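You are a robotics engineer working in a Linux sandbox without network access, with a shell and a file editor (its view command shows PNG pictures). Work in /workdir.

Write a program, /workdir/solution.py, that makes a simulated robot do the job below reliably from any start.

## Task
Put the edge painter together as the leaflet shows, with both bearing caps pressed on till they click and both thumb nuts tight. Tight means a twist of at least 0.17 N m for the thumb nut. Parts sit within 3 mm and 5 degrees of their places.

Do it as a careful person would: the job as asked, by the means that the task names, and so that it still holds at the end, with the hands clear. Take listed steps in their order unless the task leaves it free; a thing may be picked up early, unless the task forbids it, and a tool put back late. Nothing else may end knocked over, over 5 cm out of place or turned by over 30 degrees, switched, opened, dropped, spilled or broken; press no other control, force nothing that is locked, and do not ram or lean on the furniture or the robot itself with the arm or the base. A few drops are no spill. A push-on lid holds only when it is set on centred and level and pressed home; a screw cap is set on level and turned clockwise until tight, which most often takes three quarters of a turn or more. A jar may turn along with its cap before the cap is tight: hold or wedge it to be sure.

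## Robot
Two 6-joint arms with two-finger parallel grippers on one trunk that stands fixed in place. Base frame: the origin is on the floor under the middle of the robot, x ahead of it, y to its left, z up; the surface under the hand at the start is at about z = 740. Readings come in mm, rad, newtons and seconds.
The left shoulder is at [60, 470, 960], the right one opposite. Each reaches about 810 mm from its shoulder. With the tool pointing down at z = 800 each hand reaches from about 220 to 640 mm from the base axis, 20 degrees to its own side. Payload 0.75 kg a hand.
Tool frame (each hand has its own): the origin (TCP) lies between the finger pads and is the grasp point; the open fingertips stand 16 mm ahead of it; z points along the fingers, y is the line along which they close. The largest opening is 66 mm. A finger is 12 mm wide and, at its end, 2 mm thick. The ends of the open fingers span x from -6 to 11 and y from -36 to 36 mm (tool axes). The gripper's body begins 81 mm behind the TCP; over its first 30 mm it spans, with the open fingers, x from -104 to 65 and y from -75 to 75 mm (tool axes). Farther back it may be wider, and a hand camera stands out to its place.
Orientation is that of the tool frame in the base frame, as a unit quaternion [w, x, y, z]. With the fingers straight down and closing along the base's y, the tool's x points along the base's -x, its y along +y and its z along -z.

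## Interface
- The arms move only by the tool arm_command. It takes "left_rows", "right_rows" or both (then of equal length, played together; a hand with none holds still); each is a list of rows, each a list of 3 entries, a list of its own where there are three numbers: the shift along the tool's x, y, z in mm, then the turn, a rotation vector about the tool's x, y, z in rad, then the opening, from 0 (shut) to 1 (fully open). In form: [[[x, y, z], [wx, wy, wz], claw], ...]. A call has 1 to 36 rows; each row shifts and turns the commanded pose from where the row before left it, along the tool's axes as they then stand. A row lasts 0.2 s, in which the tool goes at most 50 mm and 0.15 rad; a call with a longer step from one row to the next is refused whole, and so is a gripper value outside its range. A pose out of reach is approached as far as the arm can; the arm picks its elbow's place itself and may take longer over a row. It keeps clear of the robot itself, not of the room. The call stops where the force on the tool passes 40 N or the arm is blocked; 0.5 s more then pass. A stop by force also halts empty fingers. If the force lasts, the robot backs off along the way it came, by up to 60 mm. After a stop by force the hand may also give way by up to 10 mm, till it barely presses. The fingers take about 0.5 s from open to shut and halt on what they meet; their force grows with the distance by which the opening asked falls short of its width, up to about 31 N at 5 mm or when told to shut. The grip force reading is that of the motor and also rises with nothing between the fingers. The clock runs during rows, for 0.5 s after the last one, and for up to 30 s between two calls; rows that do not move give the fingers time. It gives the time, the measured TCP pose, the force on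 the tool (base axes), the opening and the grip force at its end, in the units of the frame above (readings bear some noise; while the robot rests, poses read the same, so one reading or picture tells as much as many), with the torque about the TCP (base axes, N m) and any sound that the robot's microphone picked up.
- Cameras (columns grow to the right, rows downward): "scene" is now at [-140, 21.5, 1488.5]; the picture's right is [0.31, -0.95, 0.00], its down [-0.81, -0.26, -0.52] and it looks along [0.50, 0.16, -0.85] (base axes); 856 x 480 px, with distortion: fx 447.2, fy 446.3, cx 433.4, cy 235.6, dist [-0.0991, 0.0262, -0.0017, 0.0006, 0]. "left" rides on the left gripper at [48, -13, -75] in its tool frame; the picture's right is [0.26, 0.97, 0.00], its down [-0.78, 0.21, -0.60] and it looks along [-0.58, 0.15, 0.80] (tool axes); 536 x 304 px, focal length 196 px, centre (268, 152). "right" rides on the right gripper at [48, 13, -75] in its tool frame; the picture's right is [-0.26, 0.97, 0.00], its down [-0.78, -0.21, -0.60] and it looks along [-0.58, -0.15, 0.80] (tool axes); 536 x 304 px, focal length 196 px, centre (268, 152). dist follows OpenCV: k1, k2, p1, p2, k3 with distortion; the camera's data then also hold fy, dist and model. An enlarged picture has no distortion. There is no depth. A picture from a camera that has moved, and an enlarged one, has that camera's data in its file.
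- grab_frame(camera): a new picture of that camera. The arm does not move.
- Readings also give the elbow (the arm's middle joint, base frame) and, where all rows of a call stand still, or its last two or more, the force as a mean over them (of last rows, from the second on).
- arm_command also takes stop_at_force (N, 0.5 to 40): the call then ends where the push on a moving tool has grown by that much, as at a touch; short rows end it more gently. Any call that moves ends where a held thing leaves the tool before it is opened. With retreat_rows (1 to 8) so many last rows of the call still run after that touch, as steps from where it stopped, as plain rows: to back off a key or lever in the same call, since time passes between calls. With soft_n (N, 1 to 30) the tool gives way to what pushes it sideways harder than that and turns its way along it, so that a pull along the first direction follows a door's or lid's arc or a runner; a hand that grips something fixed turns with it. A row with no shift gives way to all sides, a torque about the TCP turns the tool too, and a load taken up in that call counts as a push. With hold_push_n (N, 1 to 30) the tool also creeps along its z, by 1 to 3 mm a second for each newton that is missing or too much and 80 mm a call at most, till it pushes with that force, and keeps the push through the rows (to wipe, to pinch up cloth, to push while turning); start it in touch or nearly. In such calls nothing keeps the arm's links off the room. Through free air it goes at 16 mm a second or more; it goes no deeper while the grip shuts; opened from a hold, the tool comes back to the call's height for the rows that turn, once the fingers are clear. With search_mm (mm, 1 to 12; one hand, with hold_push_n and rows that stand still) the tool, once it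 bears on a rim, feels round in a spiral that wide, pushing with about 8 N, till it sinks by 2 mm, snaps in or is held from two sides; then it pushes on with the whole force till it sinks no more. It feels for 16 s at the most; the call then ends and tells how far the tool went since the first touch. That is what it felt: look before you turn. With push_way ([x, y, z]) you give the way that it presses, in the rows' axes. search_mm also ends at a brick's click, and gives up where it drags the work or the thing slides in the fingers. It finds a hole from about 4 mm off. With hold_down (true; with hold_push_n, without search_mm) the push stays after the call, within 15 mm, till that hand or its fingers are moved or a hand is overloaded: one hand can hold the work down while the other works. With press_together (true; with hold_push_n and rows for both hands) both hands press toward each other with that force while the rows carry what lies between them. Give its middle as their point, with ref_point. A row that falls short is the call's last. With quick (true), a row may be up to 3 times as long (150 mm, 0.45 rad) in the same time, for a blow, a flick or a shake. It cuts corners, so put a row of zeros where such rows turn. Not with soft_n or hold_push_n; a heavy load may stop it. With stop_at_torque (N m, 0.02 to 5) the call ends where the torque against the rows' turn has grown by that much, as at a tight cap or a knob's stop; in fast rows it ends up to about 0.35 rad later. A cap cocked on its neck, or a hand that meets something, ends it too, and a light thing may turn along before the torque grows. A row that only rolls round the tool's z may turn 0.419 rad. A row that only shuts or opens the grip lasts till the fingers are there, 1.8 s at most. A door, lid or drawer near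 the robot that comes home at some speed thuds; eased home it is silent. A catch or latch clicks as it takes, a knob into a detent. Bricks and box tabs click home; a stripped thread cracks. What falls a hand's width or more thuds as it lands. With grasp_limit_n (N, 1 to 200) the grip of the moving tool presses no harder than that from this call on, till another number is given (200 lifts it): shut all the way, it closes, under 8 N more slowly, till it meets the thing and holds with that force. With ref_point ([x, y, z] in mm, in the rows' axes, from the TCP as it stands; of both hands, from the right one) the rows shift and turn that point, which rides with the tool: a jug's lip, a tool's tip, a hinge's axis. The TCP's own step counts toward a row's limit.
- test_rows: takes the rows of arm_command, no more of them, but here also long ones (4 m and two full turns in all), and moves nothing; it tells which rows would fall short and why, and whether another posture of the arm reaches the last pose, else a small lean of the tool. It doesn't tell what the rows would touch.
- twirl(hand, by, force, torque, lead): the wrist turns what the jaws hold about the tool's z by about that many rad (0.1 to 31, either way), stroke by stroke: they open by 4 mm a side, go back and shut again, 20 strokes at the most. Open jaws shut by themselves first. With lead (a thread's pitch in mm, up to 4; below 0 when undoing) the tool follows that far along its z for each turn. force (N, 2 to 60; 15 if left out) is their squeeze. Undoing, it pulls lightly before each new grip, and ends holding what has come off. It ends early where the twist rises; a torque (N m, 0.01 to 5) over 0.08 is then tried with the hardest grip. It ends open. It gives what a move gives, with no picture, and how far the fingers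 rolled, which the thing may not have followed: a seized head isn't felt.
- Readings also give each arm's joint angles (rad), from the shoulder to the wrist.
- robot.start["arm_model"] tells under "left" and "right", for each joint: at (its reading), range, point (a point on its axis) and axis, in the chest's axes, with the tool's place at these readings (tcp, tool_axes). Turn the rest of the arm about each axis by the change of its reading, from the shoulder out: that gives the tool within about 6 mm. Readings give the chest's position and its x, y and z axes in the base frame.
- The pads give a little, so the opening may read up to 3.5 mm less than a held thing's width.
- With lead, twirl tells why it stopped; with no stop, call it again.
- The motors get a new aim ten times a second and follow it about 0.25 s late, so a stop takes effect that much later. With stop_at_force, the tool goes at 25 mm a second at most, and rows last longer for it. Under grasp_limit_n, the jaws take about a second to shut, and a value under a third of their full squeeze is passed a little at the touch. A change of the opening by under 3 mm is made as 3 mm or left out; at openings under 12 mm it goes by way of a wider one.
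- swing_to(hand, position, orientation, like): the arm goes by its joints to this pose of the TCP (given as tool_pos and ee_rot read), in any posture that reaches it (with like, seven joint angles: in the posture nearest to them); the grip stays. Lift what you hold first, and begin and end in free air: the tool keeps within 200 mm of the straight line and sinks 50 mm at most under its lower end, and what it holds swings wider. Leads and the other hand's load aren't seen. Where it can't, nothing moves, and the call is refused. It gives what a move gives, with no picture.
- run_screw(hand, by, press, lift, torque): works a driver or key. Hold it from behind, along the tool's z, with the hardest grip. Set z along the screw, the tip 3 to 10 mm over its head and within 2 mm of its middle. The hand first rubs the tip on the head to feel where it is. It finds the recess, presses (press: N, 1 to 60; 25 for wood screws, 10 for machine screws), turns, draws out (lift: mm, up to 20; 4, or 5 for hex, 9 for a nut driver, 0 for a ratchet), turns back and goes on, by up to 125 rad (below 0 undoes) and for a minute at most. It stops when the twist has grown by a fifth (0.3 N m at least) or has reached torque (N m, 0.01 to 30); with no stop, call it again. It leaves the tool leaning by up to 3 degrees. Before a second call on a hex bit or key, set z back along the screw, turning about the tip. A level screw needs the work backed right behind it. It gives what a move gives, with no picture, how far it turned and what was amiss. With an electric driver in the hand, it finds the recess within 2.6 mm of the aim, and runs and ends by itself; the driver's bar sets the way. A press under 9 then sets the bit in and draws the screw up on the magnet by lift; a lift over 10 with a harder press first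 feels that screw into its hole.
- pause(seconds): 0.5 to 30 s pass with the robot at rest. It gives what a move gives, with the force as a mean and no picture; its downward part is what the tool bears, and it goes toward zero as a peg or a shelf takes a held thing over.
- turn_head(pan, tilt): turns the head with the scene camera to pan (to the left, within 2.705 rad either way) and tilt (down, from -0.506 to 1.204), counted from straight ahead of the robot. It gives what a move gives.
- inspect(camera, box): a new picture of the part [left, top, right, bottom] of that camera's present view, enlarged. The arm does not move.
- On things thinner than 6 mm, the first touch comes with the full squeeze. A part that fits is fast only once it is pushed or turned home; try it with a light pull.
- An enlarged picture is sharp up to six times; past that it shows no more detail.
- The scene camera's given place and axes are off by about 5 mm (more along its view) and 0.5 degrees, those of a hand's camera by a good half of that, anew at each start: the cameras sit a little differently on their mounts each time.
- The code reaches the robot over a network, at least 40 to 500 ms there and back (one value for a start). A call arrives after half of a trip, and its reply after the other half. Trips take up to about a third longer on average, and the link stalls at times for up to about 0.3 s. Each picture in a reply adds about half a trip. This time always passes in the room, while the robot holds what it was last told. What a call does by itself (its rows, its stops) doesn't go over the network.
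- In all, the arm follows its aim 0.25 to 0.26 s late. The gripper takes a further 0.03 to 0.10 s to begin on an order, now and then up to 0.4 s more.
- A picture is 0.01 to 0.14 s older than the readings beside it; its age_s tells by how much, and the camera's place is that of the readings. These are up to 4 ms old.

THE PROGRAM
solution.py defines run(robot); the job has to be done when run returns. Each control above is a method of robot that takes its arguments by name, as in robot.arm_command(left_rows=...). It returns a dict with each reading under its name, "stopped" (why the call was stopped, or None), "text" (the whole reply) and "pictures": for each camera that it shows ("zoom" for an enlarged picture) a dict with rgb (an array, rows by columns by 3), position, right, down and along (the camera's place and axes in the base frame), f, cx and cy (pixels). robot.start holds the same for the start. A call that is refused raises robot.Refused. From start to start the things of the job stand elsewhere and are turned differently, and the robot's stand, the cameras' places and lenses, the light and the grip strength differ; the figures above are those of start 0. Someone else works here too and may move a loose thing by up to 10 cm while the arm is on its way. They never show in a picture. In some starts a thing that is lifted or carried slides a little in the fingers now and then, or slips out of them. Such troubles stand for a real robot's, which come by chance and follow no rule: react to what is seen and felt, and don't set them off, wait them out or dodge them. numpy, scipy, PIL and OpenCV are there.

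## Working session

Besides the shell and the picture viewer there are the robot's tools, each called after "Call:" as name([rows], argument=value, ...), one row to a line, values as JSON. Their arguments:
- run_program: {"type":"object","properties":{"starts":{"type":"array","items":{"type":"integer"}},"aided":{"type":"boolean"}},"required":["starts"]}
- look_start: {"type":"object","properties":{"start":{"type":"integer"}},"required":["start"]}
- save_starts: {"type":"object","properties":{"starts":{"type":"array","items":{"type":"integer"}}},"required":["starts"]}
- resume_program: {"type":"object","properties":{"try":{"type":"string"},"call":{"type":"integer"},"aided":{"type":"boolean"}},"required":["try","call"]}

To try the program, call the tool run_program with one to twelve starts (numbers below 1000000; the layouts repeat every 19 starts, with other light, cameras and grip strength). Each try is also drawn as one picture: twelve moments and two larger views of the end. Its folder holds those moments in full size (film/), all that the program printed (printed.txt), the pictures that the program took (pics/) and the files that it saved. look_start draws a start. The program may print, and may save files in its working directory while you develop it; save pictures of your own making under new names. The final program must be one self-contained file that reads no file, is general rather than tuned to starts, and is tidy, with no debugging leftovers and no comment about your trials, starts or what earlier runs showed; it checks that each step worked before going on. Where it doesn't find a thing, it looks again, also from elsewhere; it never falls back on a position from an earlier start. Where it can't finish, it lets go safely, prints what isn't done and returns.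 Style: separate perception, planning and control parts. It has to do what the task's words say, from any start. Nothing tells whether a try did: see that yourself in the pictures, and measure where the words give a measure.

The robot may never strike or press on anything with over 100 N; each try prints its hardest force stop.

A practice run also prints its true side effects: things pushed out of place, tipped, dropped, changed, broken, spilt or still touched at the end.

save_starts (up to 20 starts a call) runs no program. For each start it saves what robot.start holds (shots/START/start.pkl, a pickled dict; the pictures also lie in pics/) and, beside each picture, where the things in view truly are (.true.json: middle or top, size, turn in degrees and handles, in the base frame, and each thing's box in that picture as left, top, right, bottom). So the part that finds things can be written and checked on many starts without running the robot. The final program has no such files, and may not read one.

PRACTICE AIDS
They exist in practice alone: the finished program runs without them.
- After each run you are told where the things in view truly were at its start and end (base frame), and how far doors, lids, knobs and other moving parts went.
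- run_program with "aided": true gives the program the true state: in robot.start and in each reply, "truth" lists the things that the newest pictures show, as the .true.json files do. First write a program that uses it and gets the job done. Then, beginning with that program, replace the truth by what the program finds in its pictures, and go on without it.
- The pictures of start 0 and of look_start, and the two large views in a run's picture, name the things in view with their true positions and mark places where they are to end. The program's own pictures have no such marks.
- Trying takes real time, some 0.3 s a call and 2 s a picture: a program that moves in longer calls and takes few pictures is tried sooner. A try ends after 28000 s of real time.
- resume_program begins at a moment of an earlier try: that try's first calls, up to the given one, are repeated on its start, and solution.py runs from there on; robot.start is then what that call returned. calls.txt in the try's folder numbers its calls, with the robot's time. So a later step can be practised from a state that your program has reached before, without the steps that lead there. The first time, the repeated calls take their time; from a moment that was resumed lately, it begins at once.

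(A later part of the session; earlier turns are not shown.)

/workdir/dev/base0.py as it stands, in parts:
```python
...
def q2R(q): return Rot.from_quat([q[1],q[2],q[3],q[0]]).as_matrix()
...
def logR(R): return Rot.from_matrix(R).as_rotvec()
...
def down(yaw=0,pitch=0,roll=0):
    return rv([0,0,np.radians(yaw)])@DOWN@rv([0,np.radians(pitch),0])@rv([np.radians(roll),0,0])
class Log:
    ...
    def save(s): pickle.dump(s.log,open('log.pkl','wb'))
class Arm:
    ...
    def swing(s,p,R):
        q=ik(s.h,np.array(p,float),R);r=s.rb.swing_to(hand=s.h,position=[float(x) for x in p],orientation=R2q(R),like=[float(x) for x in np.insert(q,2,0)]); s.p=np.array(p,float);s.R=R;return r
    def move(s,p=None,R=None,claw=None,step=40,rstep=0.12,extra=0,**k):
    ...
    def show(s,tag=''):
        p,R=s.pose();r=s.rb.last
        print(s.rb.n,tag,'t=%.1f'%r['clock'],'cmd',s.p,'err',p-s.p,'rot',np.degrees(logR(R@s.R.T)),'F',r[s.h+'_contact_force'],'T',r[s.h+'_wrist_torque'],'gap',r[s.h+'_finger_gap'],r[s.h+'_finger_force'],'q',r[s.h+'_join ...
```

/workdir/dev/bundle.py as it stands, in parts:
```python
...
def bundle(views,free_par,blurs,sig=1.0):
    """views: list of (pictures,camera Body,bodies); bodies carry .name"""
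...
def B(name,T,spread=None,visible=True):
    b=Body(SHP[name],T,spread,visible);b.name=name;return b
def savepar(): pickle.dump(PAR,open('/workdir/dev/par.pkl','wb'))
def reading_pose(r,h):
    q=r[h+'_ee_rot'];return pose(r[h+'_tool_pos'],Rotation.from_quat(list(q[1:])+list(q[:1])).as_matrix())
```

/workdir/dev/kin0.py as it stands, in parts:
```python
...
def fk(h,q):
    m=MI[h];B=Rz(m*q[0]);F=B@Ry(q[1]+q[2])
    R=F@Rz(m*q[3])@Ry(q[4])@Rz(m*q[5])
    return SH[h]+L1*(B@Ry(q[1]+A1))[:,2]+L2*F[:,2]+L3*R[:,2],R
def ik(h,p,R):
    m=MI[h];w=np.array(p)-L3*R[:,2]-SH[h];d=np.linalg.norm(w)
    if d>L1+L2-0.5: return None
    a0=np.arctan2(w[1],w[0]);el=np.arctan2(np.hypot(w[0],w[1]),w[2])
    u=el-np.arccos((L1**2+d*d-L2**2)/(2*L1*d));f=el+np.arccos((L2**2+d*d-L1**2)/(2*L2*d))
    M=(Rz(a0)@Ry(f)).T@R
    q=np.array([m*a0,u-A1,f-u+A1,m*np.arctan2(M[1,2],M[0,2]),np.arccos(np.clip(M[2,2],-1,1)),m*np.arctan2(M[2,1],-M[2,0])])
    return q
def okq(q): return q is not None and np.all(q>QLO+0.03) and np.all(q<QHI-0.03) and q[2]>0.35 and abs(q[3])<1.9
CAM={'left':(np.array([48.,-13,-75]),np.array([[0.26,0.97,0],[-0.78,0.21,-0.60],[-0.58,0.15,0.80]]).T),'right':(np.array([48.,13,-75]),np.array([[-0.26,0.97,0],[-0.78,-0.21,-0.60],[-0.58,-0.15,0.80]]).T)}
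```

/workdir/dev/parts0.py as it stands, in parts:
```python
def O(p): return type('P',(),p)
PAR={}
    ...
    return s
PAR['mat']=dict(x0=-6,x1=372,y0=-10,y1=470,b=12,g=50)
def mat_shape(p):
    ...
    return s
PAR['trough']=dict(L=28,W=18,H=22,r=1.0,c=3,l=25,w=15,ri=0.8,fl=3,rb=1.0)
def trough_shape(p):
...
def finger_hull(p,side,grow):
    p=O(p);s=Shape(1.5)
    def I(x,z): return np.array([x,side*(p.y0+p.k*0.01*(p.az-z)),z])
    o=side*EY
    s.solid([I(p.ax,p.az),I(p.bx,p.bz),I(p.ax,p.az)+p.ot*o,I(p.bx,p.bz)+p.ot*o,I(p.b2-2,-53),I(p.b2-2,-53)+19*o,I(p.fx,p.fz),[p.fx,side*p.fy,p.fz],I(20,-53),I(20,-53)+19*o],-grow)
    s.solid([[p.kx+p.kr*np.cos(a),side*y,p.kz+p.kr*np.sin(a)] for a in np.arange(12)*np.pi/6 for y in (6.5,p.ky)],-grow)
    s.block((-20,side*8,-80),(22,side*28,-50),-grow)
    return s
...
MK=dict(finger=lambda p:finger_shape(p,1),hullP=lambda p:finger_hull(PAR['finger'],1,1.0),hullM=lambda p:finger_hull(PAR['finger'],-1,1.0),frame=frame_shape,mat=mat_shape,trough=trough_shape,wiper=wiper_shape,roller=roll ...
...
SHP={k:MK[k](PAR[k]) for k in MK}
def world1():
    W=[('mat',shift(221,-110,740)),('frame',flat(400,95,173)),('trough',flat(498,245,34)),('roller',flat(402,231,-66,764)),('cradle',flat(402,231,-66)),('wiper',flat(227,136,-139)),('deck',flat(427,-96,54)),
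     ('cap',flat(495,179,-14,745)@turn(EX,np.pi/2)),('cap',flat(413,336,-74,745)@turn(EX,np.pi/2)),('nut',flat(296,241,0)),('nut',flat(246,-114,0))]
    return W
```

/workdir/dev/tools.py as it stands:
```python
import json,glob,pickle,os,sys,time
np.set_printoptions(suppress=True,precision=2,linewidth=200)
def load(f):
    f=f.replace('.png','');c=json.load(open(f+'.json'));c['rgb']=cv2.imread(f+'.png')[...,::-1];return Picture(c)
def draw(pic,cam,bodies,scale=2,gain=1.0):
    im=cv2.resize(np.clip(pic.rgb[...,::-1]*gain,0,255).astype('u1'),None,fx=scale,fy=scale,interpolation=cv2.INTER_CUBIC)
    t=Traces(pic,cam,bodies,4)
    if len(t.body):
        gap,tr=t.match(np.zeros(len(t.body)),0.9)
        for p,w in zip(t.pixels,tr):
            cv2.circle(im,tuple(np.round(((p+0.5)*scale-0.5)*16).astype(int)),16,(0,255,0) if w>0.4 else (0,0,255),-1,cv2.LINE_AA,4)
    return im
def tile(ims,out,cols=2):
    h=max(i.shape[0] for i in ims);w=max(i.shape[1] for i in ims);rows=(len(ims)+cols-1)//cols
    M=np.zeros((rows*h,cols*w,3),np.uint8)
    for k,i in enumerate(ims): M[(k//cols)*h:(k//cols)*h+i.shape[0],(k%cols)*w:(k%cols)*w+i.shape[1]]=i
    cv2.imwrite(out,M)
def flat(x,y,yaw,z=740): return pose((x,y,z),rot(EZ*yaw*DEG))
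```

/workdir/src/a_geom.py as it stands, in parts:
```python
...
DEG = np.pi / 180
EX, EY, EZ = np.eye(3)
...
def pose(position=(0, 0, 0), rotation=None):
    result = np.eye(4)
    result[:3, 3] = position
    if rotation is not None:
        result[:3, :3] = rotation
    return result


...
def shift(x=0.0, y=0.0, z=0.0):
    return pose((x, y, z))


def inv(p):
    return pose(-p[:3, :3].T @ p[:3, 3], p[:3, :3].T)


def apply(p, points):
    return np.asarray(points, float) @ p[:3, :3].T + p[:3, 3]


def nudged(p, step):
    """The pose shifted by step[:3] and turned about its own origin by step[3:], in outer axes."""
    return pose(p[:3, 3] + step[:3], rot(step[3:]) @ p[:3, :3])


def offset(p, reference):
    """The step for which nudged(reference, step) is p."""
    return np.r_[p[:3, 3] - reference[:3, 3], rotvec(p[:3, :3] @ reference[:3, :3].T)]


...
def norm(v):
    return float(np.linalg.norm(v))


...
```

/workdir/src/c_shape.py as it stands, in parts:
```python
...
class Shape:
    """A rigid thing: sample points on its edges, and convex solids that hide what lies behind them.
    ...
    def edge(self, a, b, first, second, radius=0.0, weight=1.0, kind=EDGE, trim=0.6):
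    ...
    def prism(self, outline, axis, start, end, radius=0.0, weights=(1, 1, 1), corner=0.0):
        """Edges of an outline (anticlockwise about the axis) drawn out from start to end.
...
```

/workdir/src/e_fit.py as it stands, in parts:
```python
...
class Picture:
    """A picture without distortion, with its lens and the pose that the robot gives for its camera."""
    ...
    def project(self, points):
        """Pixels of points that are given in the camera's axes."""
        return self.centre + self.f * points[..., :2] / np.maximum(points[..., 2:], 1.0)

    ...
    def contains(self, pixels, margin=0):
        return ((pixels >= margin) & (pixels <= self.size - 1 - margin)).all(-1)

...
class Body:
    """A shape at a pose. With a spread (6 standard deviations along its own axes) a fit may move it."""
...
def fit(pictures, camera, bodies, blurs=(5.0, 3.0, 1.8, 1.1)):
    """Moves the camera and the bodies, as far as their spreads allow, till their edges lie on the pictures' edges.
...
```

View /workdir/v/b.png

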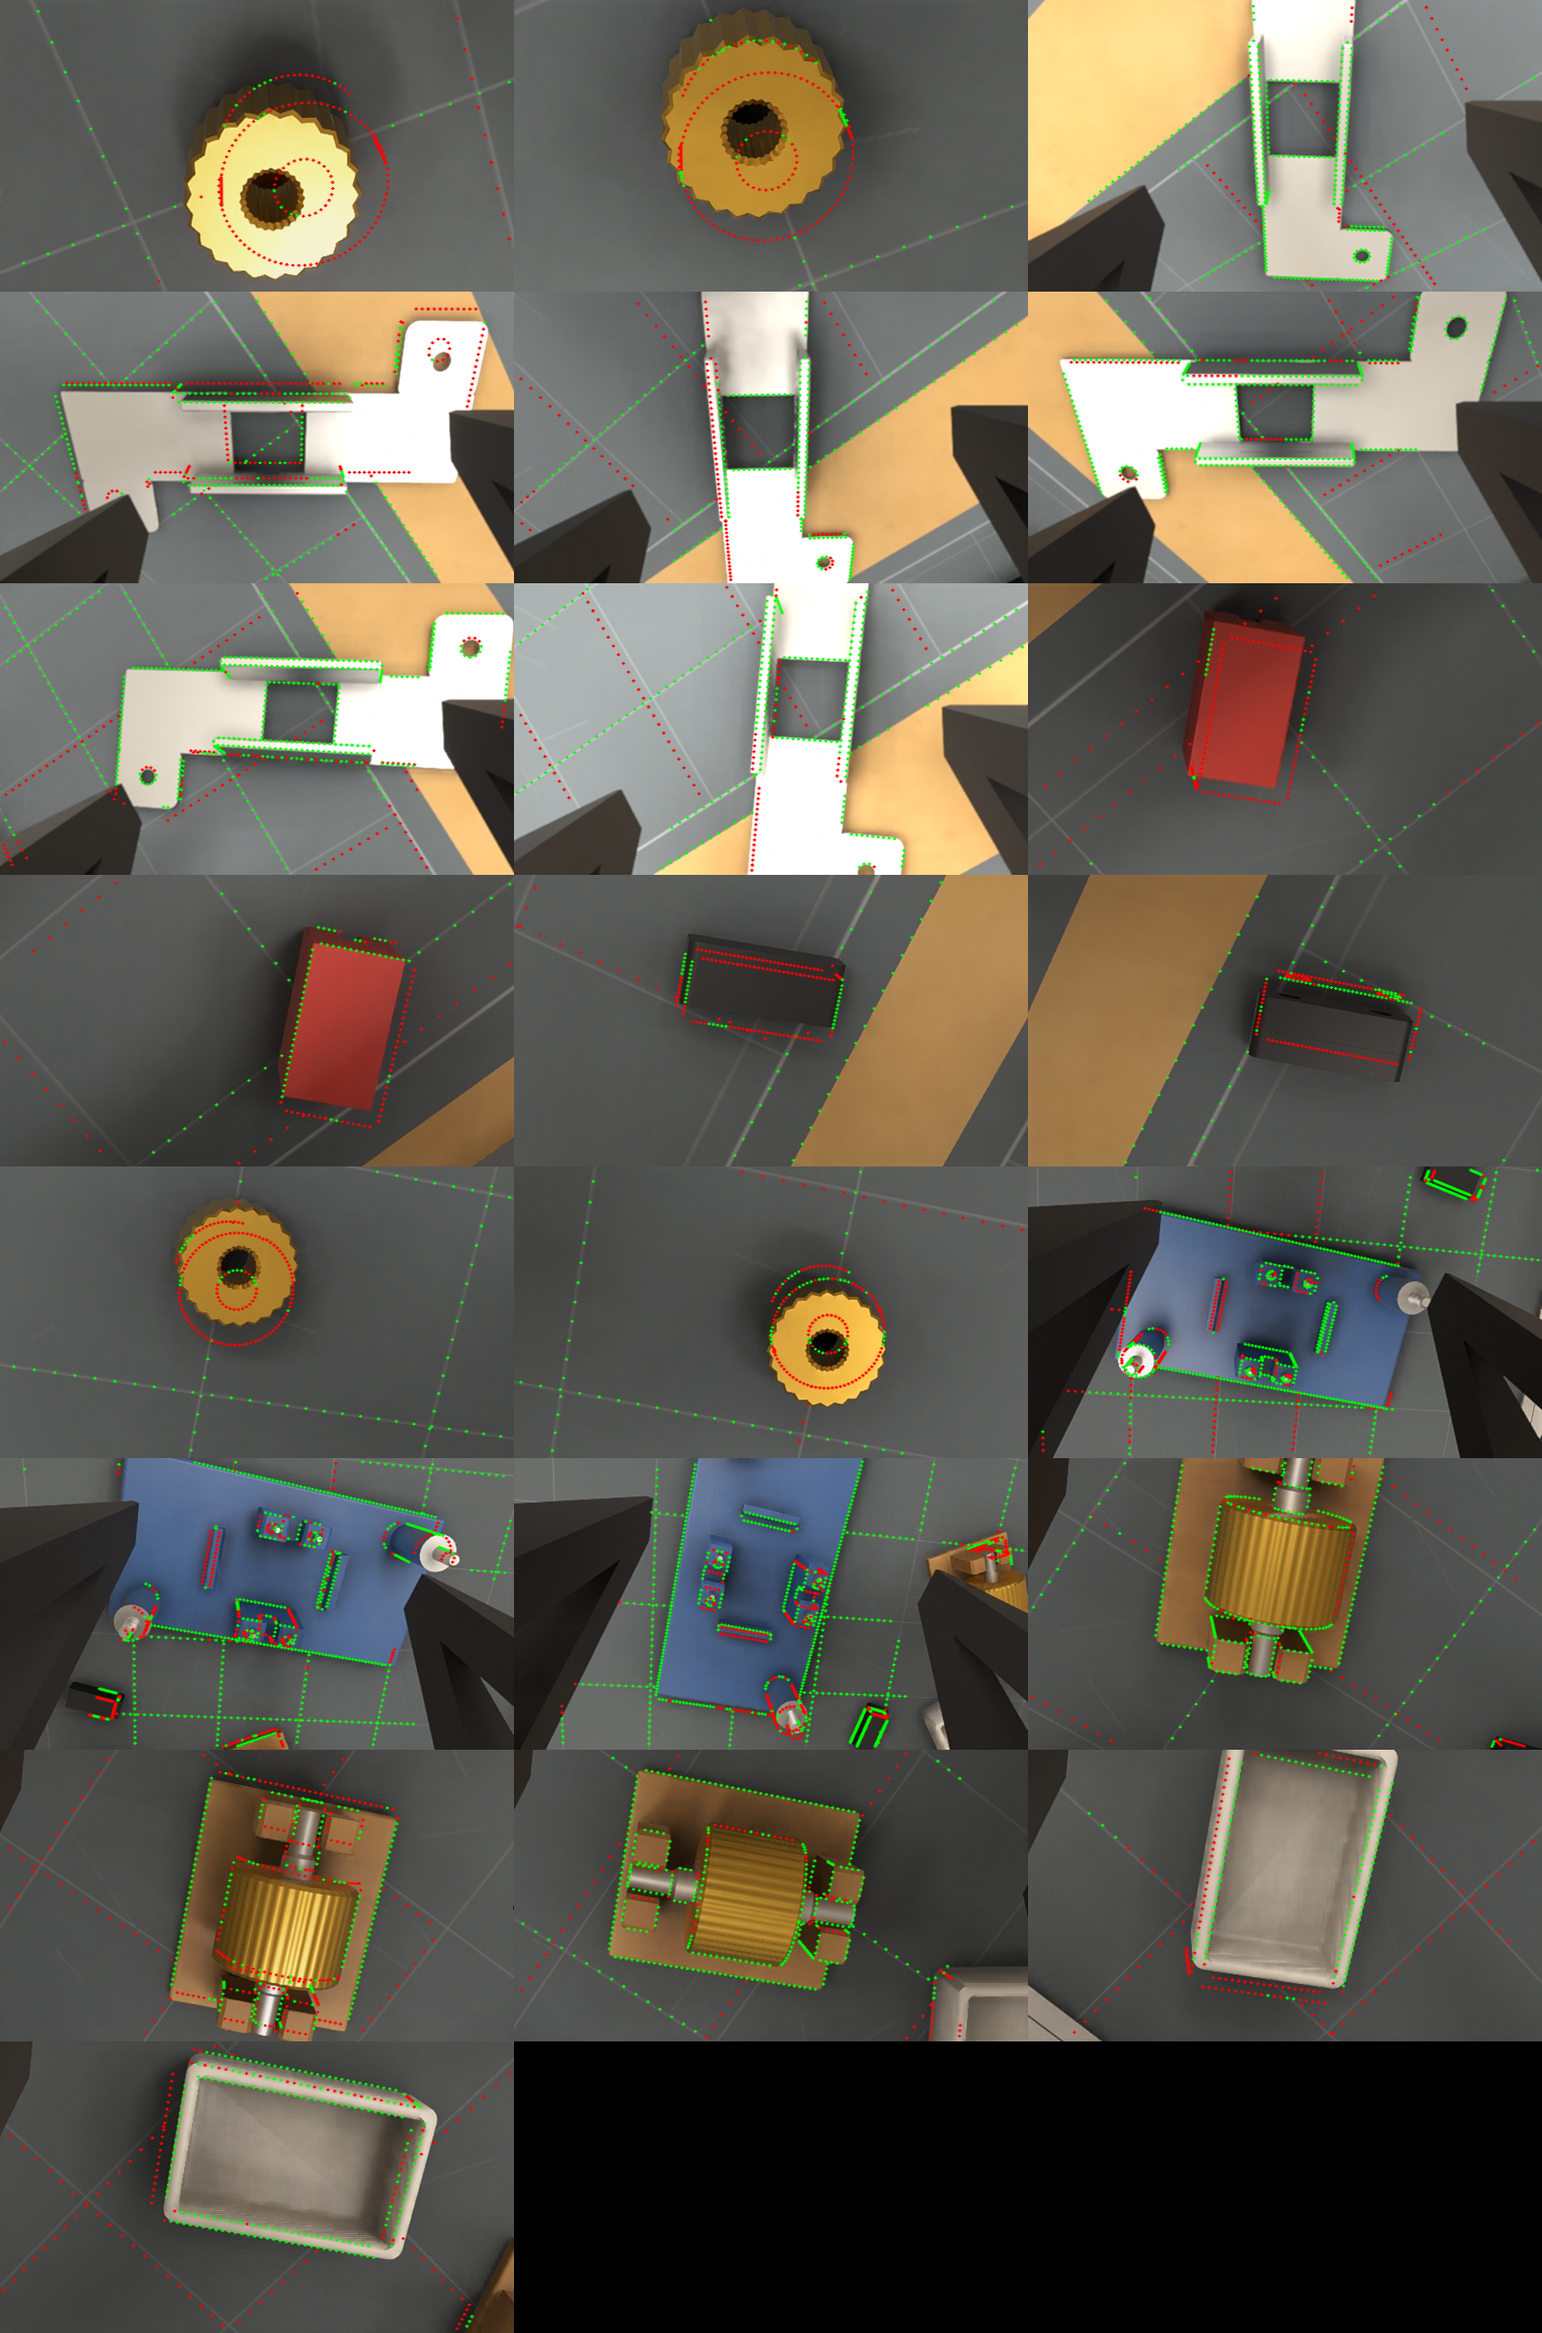

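```bash
cd /workdir; cat > dev/t6.py <<'EOF'
W=world1()[1:]
C=pickle.load(open('dev/cams5.pkl','rb'))
s1=pickle.load(open('shots/1/start.pkl','rb'))
X={h:inv(reading_pose(s1,h))@Picture(s1['pictures'][h]).camera for h in ('left','right')}
out=[];acc=np.zeros((2,800,1100));
xs=np.arange(200,600,0.5);ys=np.arange(-150,400,0.5);G=np.stack(list(np.meshgrid(xs,ys,indexing='ij'))+[np.full((800,1100),740.)],-1)
for f,z,h,cp,T in C:
    full,zoom=load(f),load(z);best=None;rng=np.random.default_rng(0)
    for tr in range(6):
        cam=Body(None,nudged(full.camera,np.r_[[2,-3,4],np.array([3.4,-0.5,-2.5])*DEG] if h=='left' else np.r_[[0,8,-6],np.array([-1.8,-2.5,0.5])*DEG]),[5,5,5,.02,.02,.02])
        if tr==1: cam.pose=cp
        if tr>1: cam.pose=nudged(cam.pose,rng.normal(size=6)*[2,2,2,.01,.01,.01])
        T=cam.pose@inv(X[h])
        bodies=[Body(SHP[k],Tk) for k,Tk in W]+[Body(finger_hull(PAR['finger'],sd,5.0),T@shift(y=33*sd),visible=False) for sd in (1,-1)]
        fit([full],cam,bodies,(6,4,2.5,1.5));fit([full,zoom],cam,bodies,(4,2,1.2))
        sc=sum(b.support*b.count for b in bodies)
        if best is None or sc>best[0]: best=sc,cam,bodies
    cam,bodies=best[1:]
    print(f[5:8],f[-13:-4],offset(cam.pose,full.camera)*[1,1,1,57.3,57.3,57.3],np.array([round(b.support,2) for b in bodies[:-2]]),flush=True)
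    out.append((f,z,h,cam.pose,cam.pose@inv(X[h])))
    if bodies[0].support>0.65 and bodies[0].count>250:
        pc=apply(inv(cam.pose),G);uv=full.project(pc);ok=full.contains(uv,3)&(pc[...,2]>20)&(pc[...,2]<260)
        g=full.tone.mean(2);hp=(g-cv2.GaussianBlur(g,(0,0),2)).clip(-3,6)
        acc[0]+=cv2.remap(hp,uv.astype('f4'),None,cv2.INTER_LINEAR)*ok;acc[1]+=ok
pickle.dump(out,open('dev/cams6.pkl','wb'))
m=acc[0]/(acc[1]+1e-3);cv2.imwrite('v/a.png',np.clip(100+40*m[::-1,::-1],0,255))
from scipy.signal import find_peaks
for ax,c in ((1,xs),(0,ys)):
    p=acc[0].sum(ax)/(acc[1].sum(ax)+1);k=find_peaks(p,height=0.5,distance=6)[0];print([(c[i],round(p[i],1)) for i in k])
EOF
time ./r.sh src/a_geom.py src/c_shape.py src/e_fit.py dev/tools.py dev/parts0.py dev/bundle.py dev/t6.py
```

```text
005 /006_left [ 0.81  0.39  6.46  3.65 -1.27 -1.76] [0.73 0.   0.81 0.8  0.8  0.78 0.   0.   0.   0.  ]
005 /012_left [ 2.89 -2.83  6.5   3.37 -0.49 -2.11] [0.66 0.85 0.   0.   0.66 0.8  0.73 0.   0.   0.  ]
005 /017_left [ 5.92 -4.66  1.54  3.46 -1.09 -1.64] [0.68 0.   0.77 0.75 0.   0.78 0.8  0.77 0.75 0.  ]
005 /023_left [ 2.73 -2.31  0.56  3.99 -1.9  -1.99] [0.69 0.86 0.79 0.81 0.79 0.   0.   0.84 0.83 0.  ]
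005 /029_left [ 0.74 -3.57  7.94  2.96 -1.96 -1.87] [0.75 0.72 0.73 0.73 0.8  0.74 0.8  0.68 0.   0.  ]
005 /035_left [ 5.8  -0.97 -0.84  2.38 -2.06 -2.03] [0.69 0.   0.79 0.8  0.   0.   0.   0.72 0.79 0.  ]
005 /041_left [ 4.74 -2.69  2.66  3.25 -0.04 -2.26] [0.   0.83 0.73 0.78 0.   0.   0.   0.79 0.   0.  ]
005 /047_left [ 1.61 -1.42  4.24  3.97 -0.62 -2.56] [0.69 0.79 0.78 0.73 0.   0.   0.62 0.82 0.   0.  ]
005 /053_left [ 1.22 -2.9   8.32  3.87  0.33 -2.54] [0.73 0.82 0.72 0.66 0.81 0.75 0.76 0.82 0.   0.  ]
005 /059_left [ 5.29 -2.26  7.16  2.5   1.28 -2.87] [0.73 0.83 0.   0.76 0.   0.   0.54 0.   0.   0.  ]
005 /065_left [ 2.96 -4.75  6.6   3.61  0.11 -2.89] [0.75 0.82 0.73 0.78 0.   0.71 0.78 0.81 0.   0.  ]
005 /070_left [ 4.39 -3.67  2.25  3.69 -0.32 -2.74] [0.81 0.77 0.7  0.77 0.   0.   0.   0.8  0.   0.  ]
005 /076_left [ 2.69 -1.96  3.31  3.94 -0.42 -3.05] [0.79 0.79 0.72 0.77 0.72 0.   0.   0.82 0.   0.  ]
005 /083_left [ 1.56 -2.91  8.51  3.93 -0.03 -2.93] [0.78 0.78 0.7  0.77 0.81 0.   0.82 0.   0.83 0.7 ]
005 /089_left [ 5.82 -1.66  9.45  3.74 -0.53 -3.52] [0.75 0.   0.   0.   0.84 0.39 0.   0.   0.   0.  ]
005 /095_left [ 4.54 -1.03  5.69  2.51 -0.95 -3.29] [0.72 0.   0.   0.   0.84 0.79 0.   0.76 0.82 0.  ]
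005 /101_left [ 6.45 -0.91  2.97  2.9  -0.95 -3.15] [0.78 0.   0.81 0.81 0.83 0.   0.   0.82 0.84 0.  ]
005 /107_left [ 4.95  1.78  6.55  2.63 -1.48 -3.1 ] [0.   0.   0.   0.   0.82 0.   0.   0.   0.79 0.  ]
005 /113_left [ 0.02 -0.11  5.96  2.47 -1.24 -3.46] [0.67 0.   0.74 0.72 0.77 0.   0.   0.   0.62 0.64]
005 /118_left [ 3.97 -2.08  5.02  2.97 -0.2  -3.61] [0.72 0.78 0.77 0.76 0.79 0.   0.81 0.   0.58 0.  ]
005 126_right [ 1.94 10.13 -9.24 -1.67 -3.52  0.66] [0.72 0.67 0.72 0.77 0.   0.79 0.74 0.66 0.   0.  ]
005 131_right [-8.62 10.43 -4.01 -1.91 -3.56  0.41] [0.77 0.   0.   0.   0.73 0.74 0.76 0.   0.   0.72]
005 137_right [ -6.44   4.78 -11.07  -3.31  -2.6    0.65] [0.   0.   0.   0.   0.   0.76 0.   0.   0.   0.  ]
005 142_right [ 5.87  0.19 -8.86 -1.53 -1.93  0.54] [0.77 0.   0.   0.   0.   0.76 0.   0.   0.   0.  ]
005 148_right [-5.01 13.16 -4.63  0.47 -2.81  2.26] [0.82 0.18 0.   0.   0.   0.74 0.66 0.   0.   0.54]
005 154_right [-19.47   5.3  -15.02  -1.51  -1.57   2.76] [0.   0.   0.   0.   0.   0.76 0.   0.   0.   0.  ]
006 /046_left [ 7.5  -4.72  6.03  3.15 -0.77 -2.88] [0.76 0.   0.   0.   0.86 0.   0.   0.84 0.82 0.  ]
006 /052_left [ 4.21  0.85  3.93  2.95 -1.24 -2.89] [0.57 0.   0.77 0.79 0.83 0.   0.   0.   0.   0.  ]
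006 /058_left [ 5.68 -8.32  4.98  4.29  0.79 -2.95] [0.86 0.   0.76 0.8  0.   0.   0.   0.71 0.   0.  ]
006 /064_left [ 0.04 -4.51  7.6   3.77 -0.08 -2.8 ] [0.74 0.78 0.   0.   0.   0.   0.79 0.74 0.84 0.  ]
006 /070_left [ 5.87 -1.63  2.65  2.95 -0.33 -3.25] [0.46 0.77 0.75 0.8  0.8  0.   0.81 0.84 0.66 0.  ]
006 /076_left [ 5.41 -1.23  6.35  3.23 -0.14 -3.18] [0.73 0.   0.69 0.78 0.   0.   0.   0.   0.7  0.  ]
006 /082_left [ 0.31 -6.88  7.8   3.58 -1.41 -1.09] [0.73 0.84 0.74 0.81 0.   0.82 0.79 0.   0.82 0.83]
006 /088_left [ 1.6  -1.   -0.96  3.38 -1.48 -2.21] [0.72 0.83 0.72 0.79 0.   0.86 0.84 0.79 0.79 0.  ]
006 /094_left [ 5.71 -7.51  0.52  3.71 -1.06 -1.26] [0.72 0.   0.75 0.75 0.   0.   0.83 0.82 0.79 0.  ]
006 /099_left [ 5.42 -4.43  0.6   3.69  0.   -2.84] [0.67 0.84 0.7  0.81 0.   0.   0.   0.82 0.84 0.  ]
006 /105_left [ 1.04 -6.26  8.87  4.36 -0.69 -2.41] [0.78 0.82 0.72 0.8  0.85 0.   0.82 0.75 0.81 0.  ]
006 /111_left [ 3.4  -8.95  7.82  4.17 -0.58 -2.14] [0.72 0.78 0.68 0.8  0.   0.67 0.81 0.83 0.72 0.  ]
006 /117_left [ 5.88 -0.3   2.02  2.34  0.2  -2.02] [0.54 0.83 0.76 0.79 0.   0.   0.81 0.84 0.   0.  ]
006 /123_left [ 0.13 -2.3   0.62  3.5   0.01 -2.73] [0.74 0.84 0.   0.57 0.   0.   0.7  0.83 0.   0.  ]
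[(np.float64(206.5), np.float64(2.1)), (np.float64(224.5), np.float64(0.8)), (np.float64(274.5), np.float64(1.1)), (np.float64(324.5), np.float64(1.1)), (np.float64(375.0), np.float64(1.1)), (np.float64(382.5), np.float64(0.5)), (np.float64(424.5), np.float64(1.2)), (np.float64(436.5), np.float64(0.5)), (np.float64(474.5), np.float64(1.1)), (np.float64(524.5), np.float64(1.0)), (np.float64(575.5), np.float64(1.3)), (np.float64(583.0), np.float64(1.0)), (np.float64(593.5), np.float64(0.6)), (np.float64(596.5), np.float64(0.8))]
[(np.float64(-121.5), np.float64(1.9)), (np.float64(-108.0), np.float64(1.6)), (np.float64(-61.0), np.float64(0.8)), (np.float64(-10.5), np.float64(0.9)), (np.float64(39.5), np.float64(1.1)), (np.float64(89.5), np.float64(0.8)), (np.float64(140.0), np.float64(1.0)), (np.float64(190.0), np.float64(1.7)), (np.float64(240.0), np.float64(1.1)), (np.float64(290.0), np.float64(1.5)), (np.float64(340.0), np.float64(1.1)), (np.float64(348.0), np.float64(2.4)), (np.float64(361.5), np.float64(3.0)), (np.float64(389.0), np.float64(3.2))][ WARN:0@40.758] global loadsave.cpp:1063 imwrite_ Unsupported depth image for selected encoder is fallbacked to CV_8U.

real	0m41.241s
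user	0m41.375s
sys	0m0.443s
```

View /workdir/v/a.png

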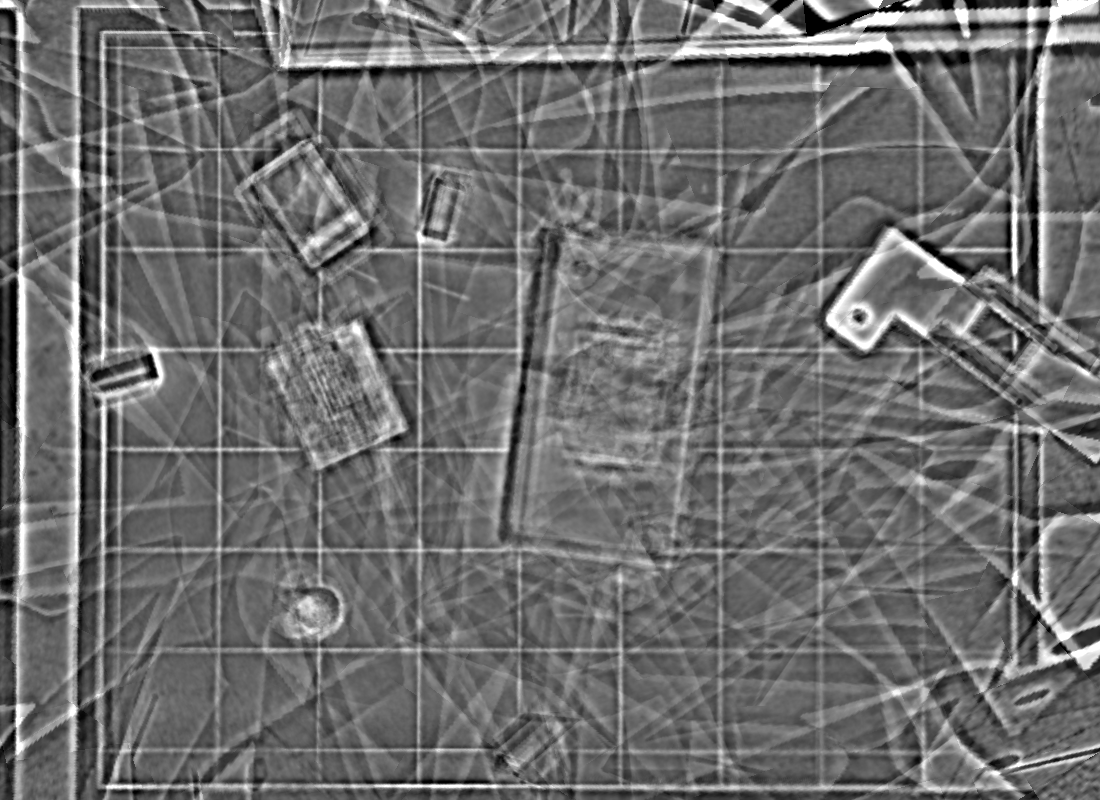

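```bash
cd /workdir; python3 - <<'EOF'
import re
s=open('dev/parts0.py').read()
a=s.index("PAR['mat']");b=s.index("PAR['trough']")
s=s[:a]+'''PAR['mat']=dict(X=200,Y=240,bx=188,by=228,gx=50,gy=50,ox=-20,oy=20)
def mat_shape(p):
    p=O(p);s=Shape(4.0)
    for k in range(-3,4): s.edge((p.ox+p.gx*k,-225,0),(p.ox+p.gx*k,225,0),EZ,EZ,kind=Shape.LINE)
    for k in range(-4,5): s.edge((-185,p.oy+p.gy*k,0),(140,p.oy+p.gy*k,0),EZ,EZ,kind=Shape.LINE)
    s.prism([(-p.X,-p.Y),(p.X,-p.Y),(p.X,p.Y),(-p.X,p.Y)],2,-1,0,weights=(0,0,1))
    c=[(-p.bx,-p.by,0),(p.bx,-p.by,0),(p.bx,p.by,0),(-p.bx,p.by,0)]
    for k in range(4): s.edge(c[k],c[k-1],EZ,EZ,kind=Shape.LINE)
    return s
'''+s[b:]
s=s.replace("shift(221,-110,740)","shift(395,120,740)")
open('dev/parts0.py','w').write(s)
EOF
cat > dev/t7.py <<'EOF'
C=pickle.load(open('dev/cams6.pkl','rb'))
things=[]
for k,T in world1():
    sp=None if k=='mat' else [1,1,0.02,1e-4,1e-4,0.02]
    if k=='cap': sp=[1,0.02,1,1e-4,0.02,1e-4]
    if k=='roller': sp=[1,1,1,1e-3,1e-4,0.02]
    things.append(B(k,T,sp))
MK['mask1']=lambda p:finger_hull(PAR['finger'],1,5.0);MK['mask2']=lambda p:finger_hull(PAR['finger'],-1,5.0);PAR['mask1']=PAR['mask2']={}
for k in ('mask1','mask2'): SHP[k]=MK[k](0)
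views=[]
for f,z,h,cp,T in C:
    views.append(([load(f),load(z)],Body(None,cp,[5,5,5,.02,.02,.02]),things+[B('mask1',T@shift(y=33),visible=False),B('mask2',T@shift(y=-33),visible=False)]))
bundle(views,[('mat','gx')],(4,3,2,1.5),0.01)
fp=[('mat',a) for a in 'X Y bx by gx gy'.split()]
for k in 'frame trough wiper roller cradle cap nut deck'.split(): fp+=[(k,a) for a in PAR[k] if a not in ('pr','r','c','ri','rb','fl','rr') or (k,a)==('nut','r')]
bundle(views,fp,(3,2,2,1.5,1.5,1.2,1.0,1.0),0.7)
for b in things: print(b.name,offset(b.pose,b.prior)*[1,1,1,57,57,57])
del PAR['mask1'],PAR['mask2']
savepar()
pickle.dump(([(c[0],c[1],c[2],v[1].pose,c[4]) for c,v in zip(C,views)],[(b.name,b.pose) for b in things]),open('dev/cams7.pkl','wb'))
tile([draw(v[0][1],v[1],v[2],1) for v in views[:12]],'v/a.png',3)
EOF
time ./r.sh src/a_geom.py src/c_shape.py src/e_fit.py dev/tools.py dev/parts0.py dev/bundle.py dev/t7.py
```

```text
mat: gx=50.00(0.01) 

mat: X=200.29(0.12) Y=240.70(0.15) bx=188.30(0.11) by=228.71(0.14) gx=50.15(0.03) gy=50.18(0.03) 
frame: L=79.91(0.06) W=41.73(0.03) H=11.39(0.06) px=14.91(0.03) py0=18.62(0.03) py1=28.67(0.03) ph=45.19(0.08) sw=3.50(0.04) sz=35.28(0.19) pinx=9.07(0.06) piny=23.63(0.06) pinr=1.19(0.04) pinh=51.92(0.18) sx=62.20(0.05) sy=28.15(0.04) pilr=8.02(0.02) pilh=49.92(0.08) str=2.84(0.05) sth=64.73(0.19) r0=29.20(0.05) r1=29.49(0.05) rw=15.26(0.13) rh=10.23(0.11) r0b=29.14(0.05) r1b=33.01(0.06) 
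trough: L=28.25(0.03) W=18.12(0.02) H=21.63(0.06) l=25.02(0.03) w=15.07(0.02) 
wiper: L=8.39(0.01) W=14.42(0.02) H=21.74(0.07) s0=-1.99(0.08) s1=2.00(0.09) sh=9.13(0.26) 
roller: R=16.22(0.02) W=11.91(0.02) cr=3.99(0.04) cy=17.12(0.05) ar=2.89(0.02) ay=28.27(0.04) 
cradle: L=25.08(0.02) W=30.15(0.03) H=4.54(0.06) px=12.01(0.02) py0=20.01(0.02) py1=28.28(0.03) ph=27.44(0.07) sw=3.45(0.03) sz=21.00(0.37) 
cap: L=14.99(0.03) W=4.28(0.06) H=6.10(0.02) hx=9.13(0.21) hr=2.60(0.44) 
nut: R=10.88(0.02) H=13.57(0.07) r=3.29(0.02) 
deck: L=76.60(0.07) W=17.31(0.03) T=2.71(0.07) e0=47.97(0.06) ey=40.97(0.07) hx=62.27(0.07) hy=28.19(0.07) hr=2.98(0.04) fx=29.93(0.06) f0=13.74(0.03) f1=17.08(0.03) fh=16.29(0.09) wx=14.25(0.04) 
mat [0. 0. 0. 0. 0. 0.]
frame [ 0.63  0.21  0.05  0.   -0.01 -0.24]
trough [0.32 0.39 0.02 0.   0.   0.04]
roller [ 0.22  1.   -0.46 -0.01  0.02  0.26]
cradle [ 0.39  0.62  0.01  0.   -0.    0.26]
wiper [-0.28  0.04  0.01  0.   -0.    0.34]
deck [-0.15 -0.28  0.01  0.    0.   -0.53]
cap [ 0.4   0.76 -0.01 -0.    0.    0.75]
cap [ 0.    0.41 -0.01 -0.    0.    0.36]
nut [-0.27  0.22 -0.01  0.    0.    1.46]
nut [-0.88 -0.87  0.    0.   -0.    0.02]
real	0m42.251s
user	1m16.880s
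sys	0m0.427s
```

View /workdir/v/a.png

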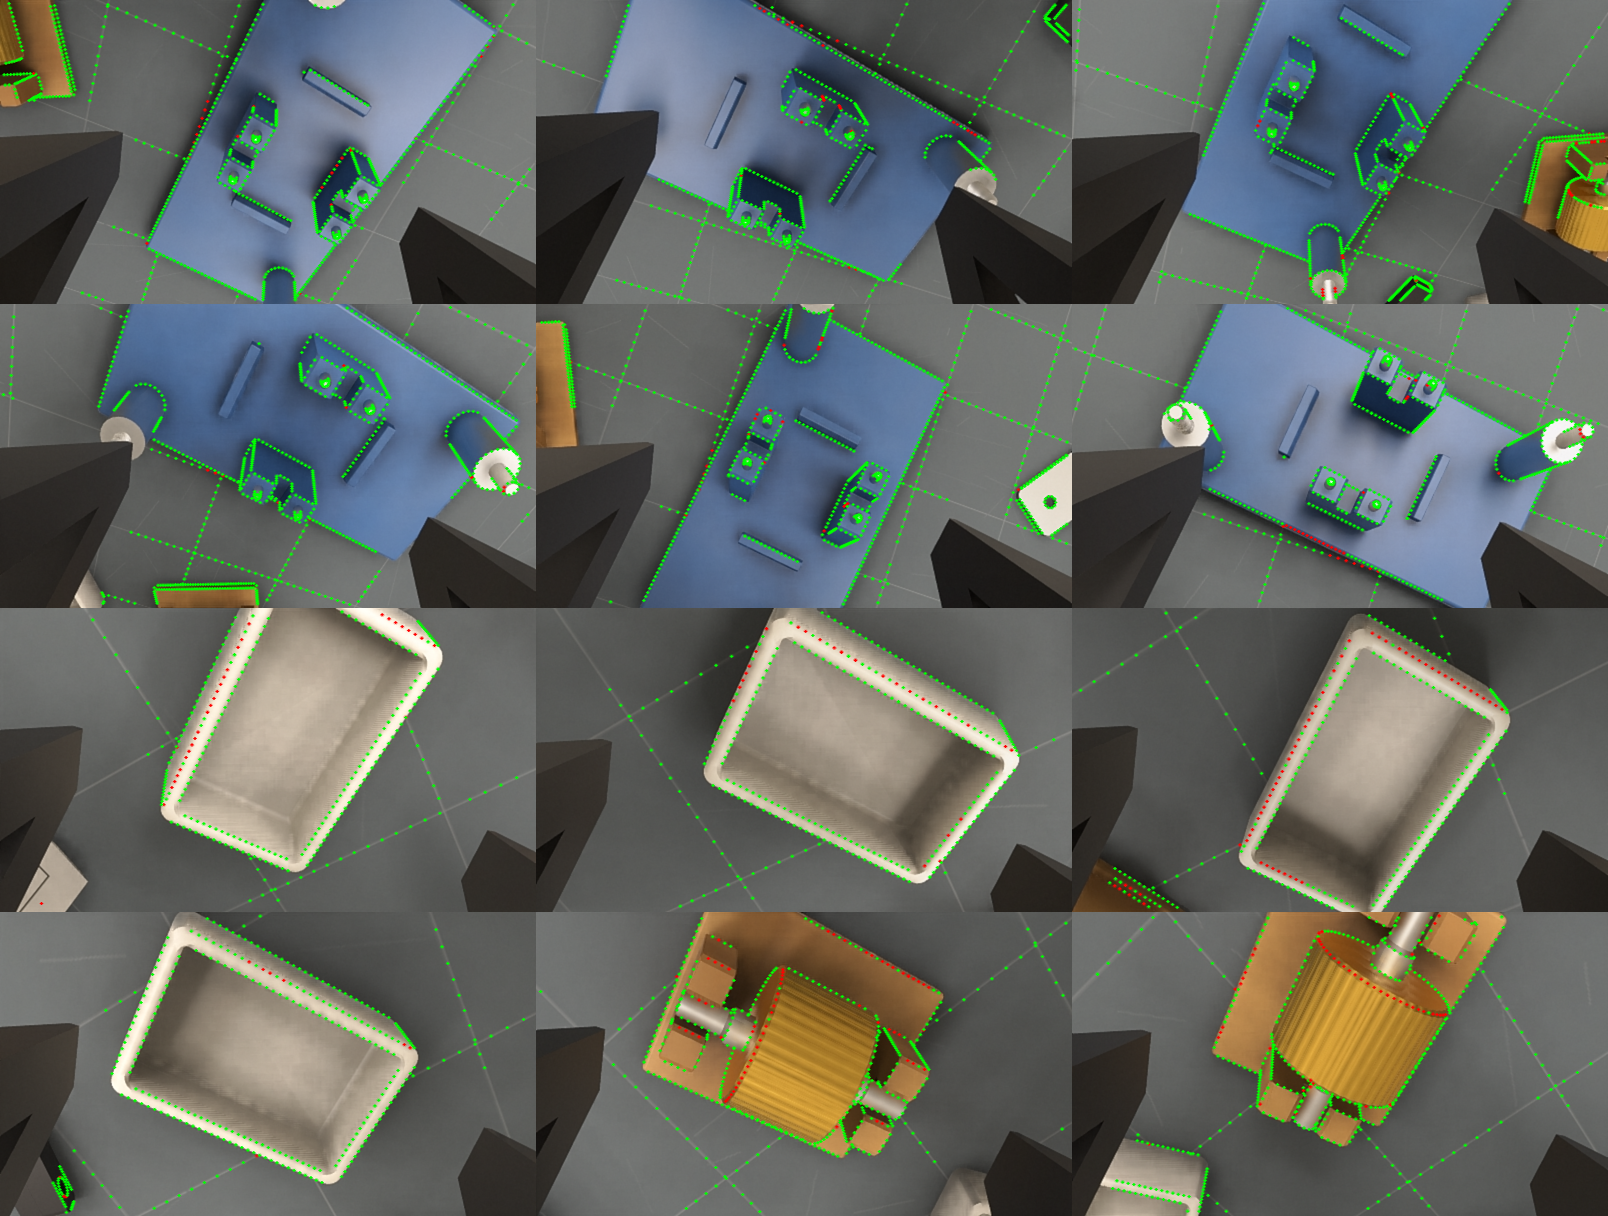

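```bash
cd /workdir; cat > dev/e4.py <<'EOF'
def run(robot):
    rb=Log(robot)
    try: main(rb)
    finally: rb.save()
def proj(pic,P):
    d=np.array(P)-pic['position'];return pic['cx']+pic['f']*d@pic['right']/(d@pic['along']),pic['cy']+pic['f']*d@pic['down']/(d@pic['along'])
def zoom(rb,h,pic,P,half):
    u,v=proj(pic,P);v=max(v,half*0.567)
    return rb.inspect(camera=h,box=[int(u-half),int(v-half*0.567),int(u+half),int(v+half*0.567)])
def main(rb):
    A={'left':Arm(rb,'left'),'right':Arm(rb,'right')};L=A['left'];Rr=A['right']
    Rr.swing([510,-200,880],down(30));L.swing([450,160,880],down(-40))
    q0={h:ik(h,a.p,a.R) for h,a in A.items()};rec=[]
    def go(d,still=0):
        rows={}
        for h,a in A.items():
            p,R=fk(h,q0[h]+d);rows[h+'_rows']=[[[float(x) for x in a.R.T@(p-a.p)],[float(x) for x in logR(a.R.T@R)],1.0]]+[[[0,0,0],[0,0,0],1.0]]*still;a.p,a.R=p,R
        note(rb.arm_command(**rows),d)
    def note(r,d): rec.append((r['clock'],d*np.ones(6),{h:np.array(r[h+'_joint angles'])[[0,1,3,4,5,6]]-q0[h] for h in A},{h:ik(h,np.array(r[h+'_tool_pos']),q2R(r[h+'_ee_rot']))-q0[h] for h in A}))
    sg=np.array([1,1,-1,1,1,1.])
    for v in list(np.arange(0,0.0301,0.003))+list(np.arange(0.027,-0.0301,-0.003))+list(np.arange(-0.027,0.01,0.003)): go(v*sg)
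    for t in (1,2,4,8,16): note(rb.pause(seconds=t),rec[-1][1])
    go(-0.03*sg)
    for t in (0.5,0.5,1,2,4,8,16): note(rb.pause(seconds=t),rec[-1][1])
    rng=np.random.default_rng(0)
    for k in range(30): go(rng.normal(size=6)*0.012,still=k%3)
    pickle.dump((q0,rec),open('fr.pkl','wb'))
    Rr.swing([350,-380,1050],down())
    L.swing([380,190,880],down(0));q=ik('left',L.p,L.R)
    for a in np.r_[np.arange(-2.8,2.81,0.7),0]:
        q[5]=a;L.move(*fk('left',q),rstep=0.14,extra=2);L.show();rb.grab_frame(camera='left')
    def view(h,P,D,half,yaw,pitch,ray):
        a=A[h];c,Rc=CAM[h];P=np.array(P,float);R=down(yaw,pitch);ray=np.array(ray)/np.linalg.norm(ray)
        p=P-R@(c+D*ray);q=ik(h,p,R)
        low=min((p+R@np.array([x,y,-81]))[2] for x in (-104,65) for y in (-75,75))
        print(p,q,low)
        if not okq(q) or low<800 or p[2]<780: print('skip');return
        a.swing(a.p*[1,1,0]+[0,0,930],a.R);a.swing(p*[1,1,0]+[0,0,930],R);a.move(p,step=20,extra=2);a.show()
        pic=rb.grab_frame(camera=h)['pictures'][h];zoom(rb,h,pic,P,half)
    ray=[-0.4,0.14,0.85]
    for yaw in (-139+90,-139-90): view('left',[227,136,751],170,45,yaw,-12,ray)
    for yaw in (-74+90,-74-90): view('left',[413,336,745],170,45,yaw,-12,ray)
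    for yaw in (173+90,173-90,173,173-180): view('left',[400,95,785],190,60,yaw,-12,ray)
    for yaw in (24,204,-66): view('left',[402,231,764],180,50,yaw,-12,ray)
    for yaw in (34,124): view('left',[498,245,751],180,50,yaw,-12,ray)
EOF
cat dev/base0.py dev/kin0.py dev/e4.py > solution.py
```

```text
(no output)
```

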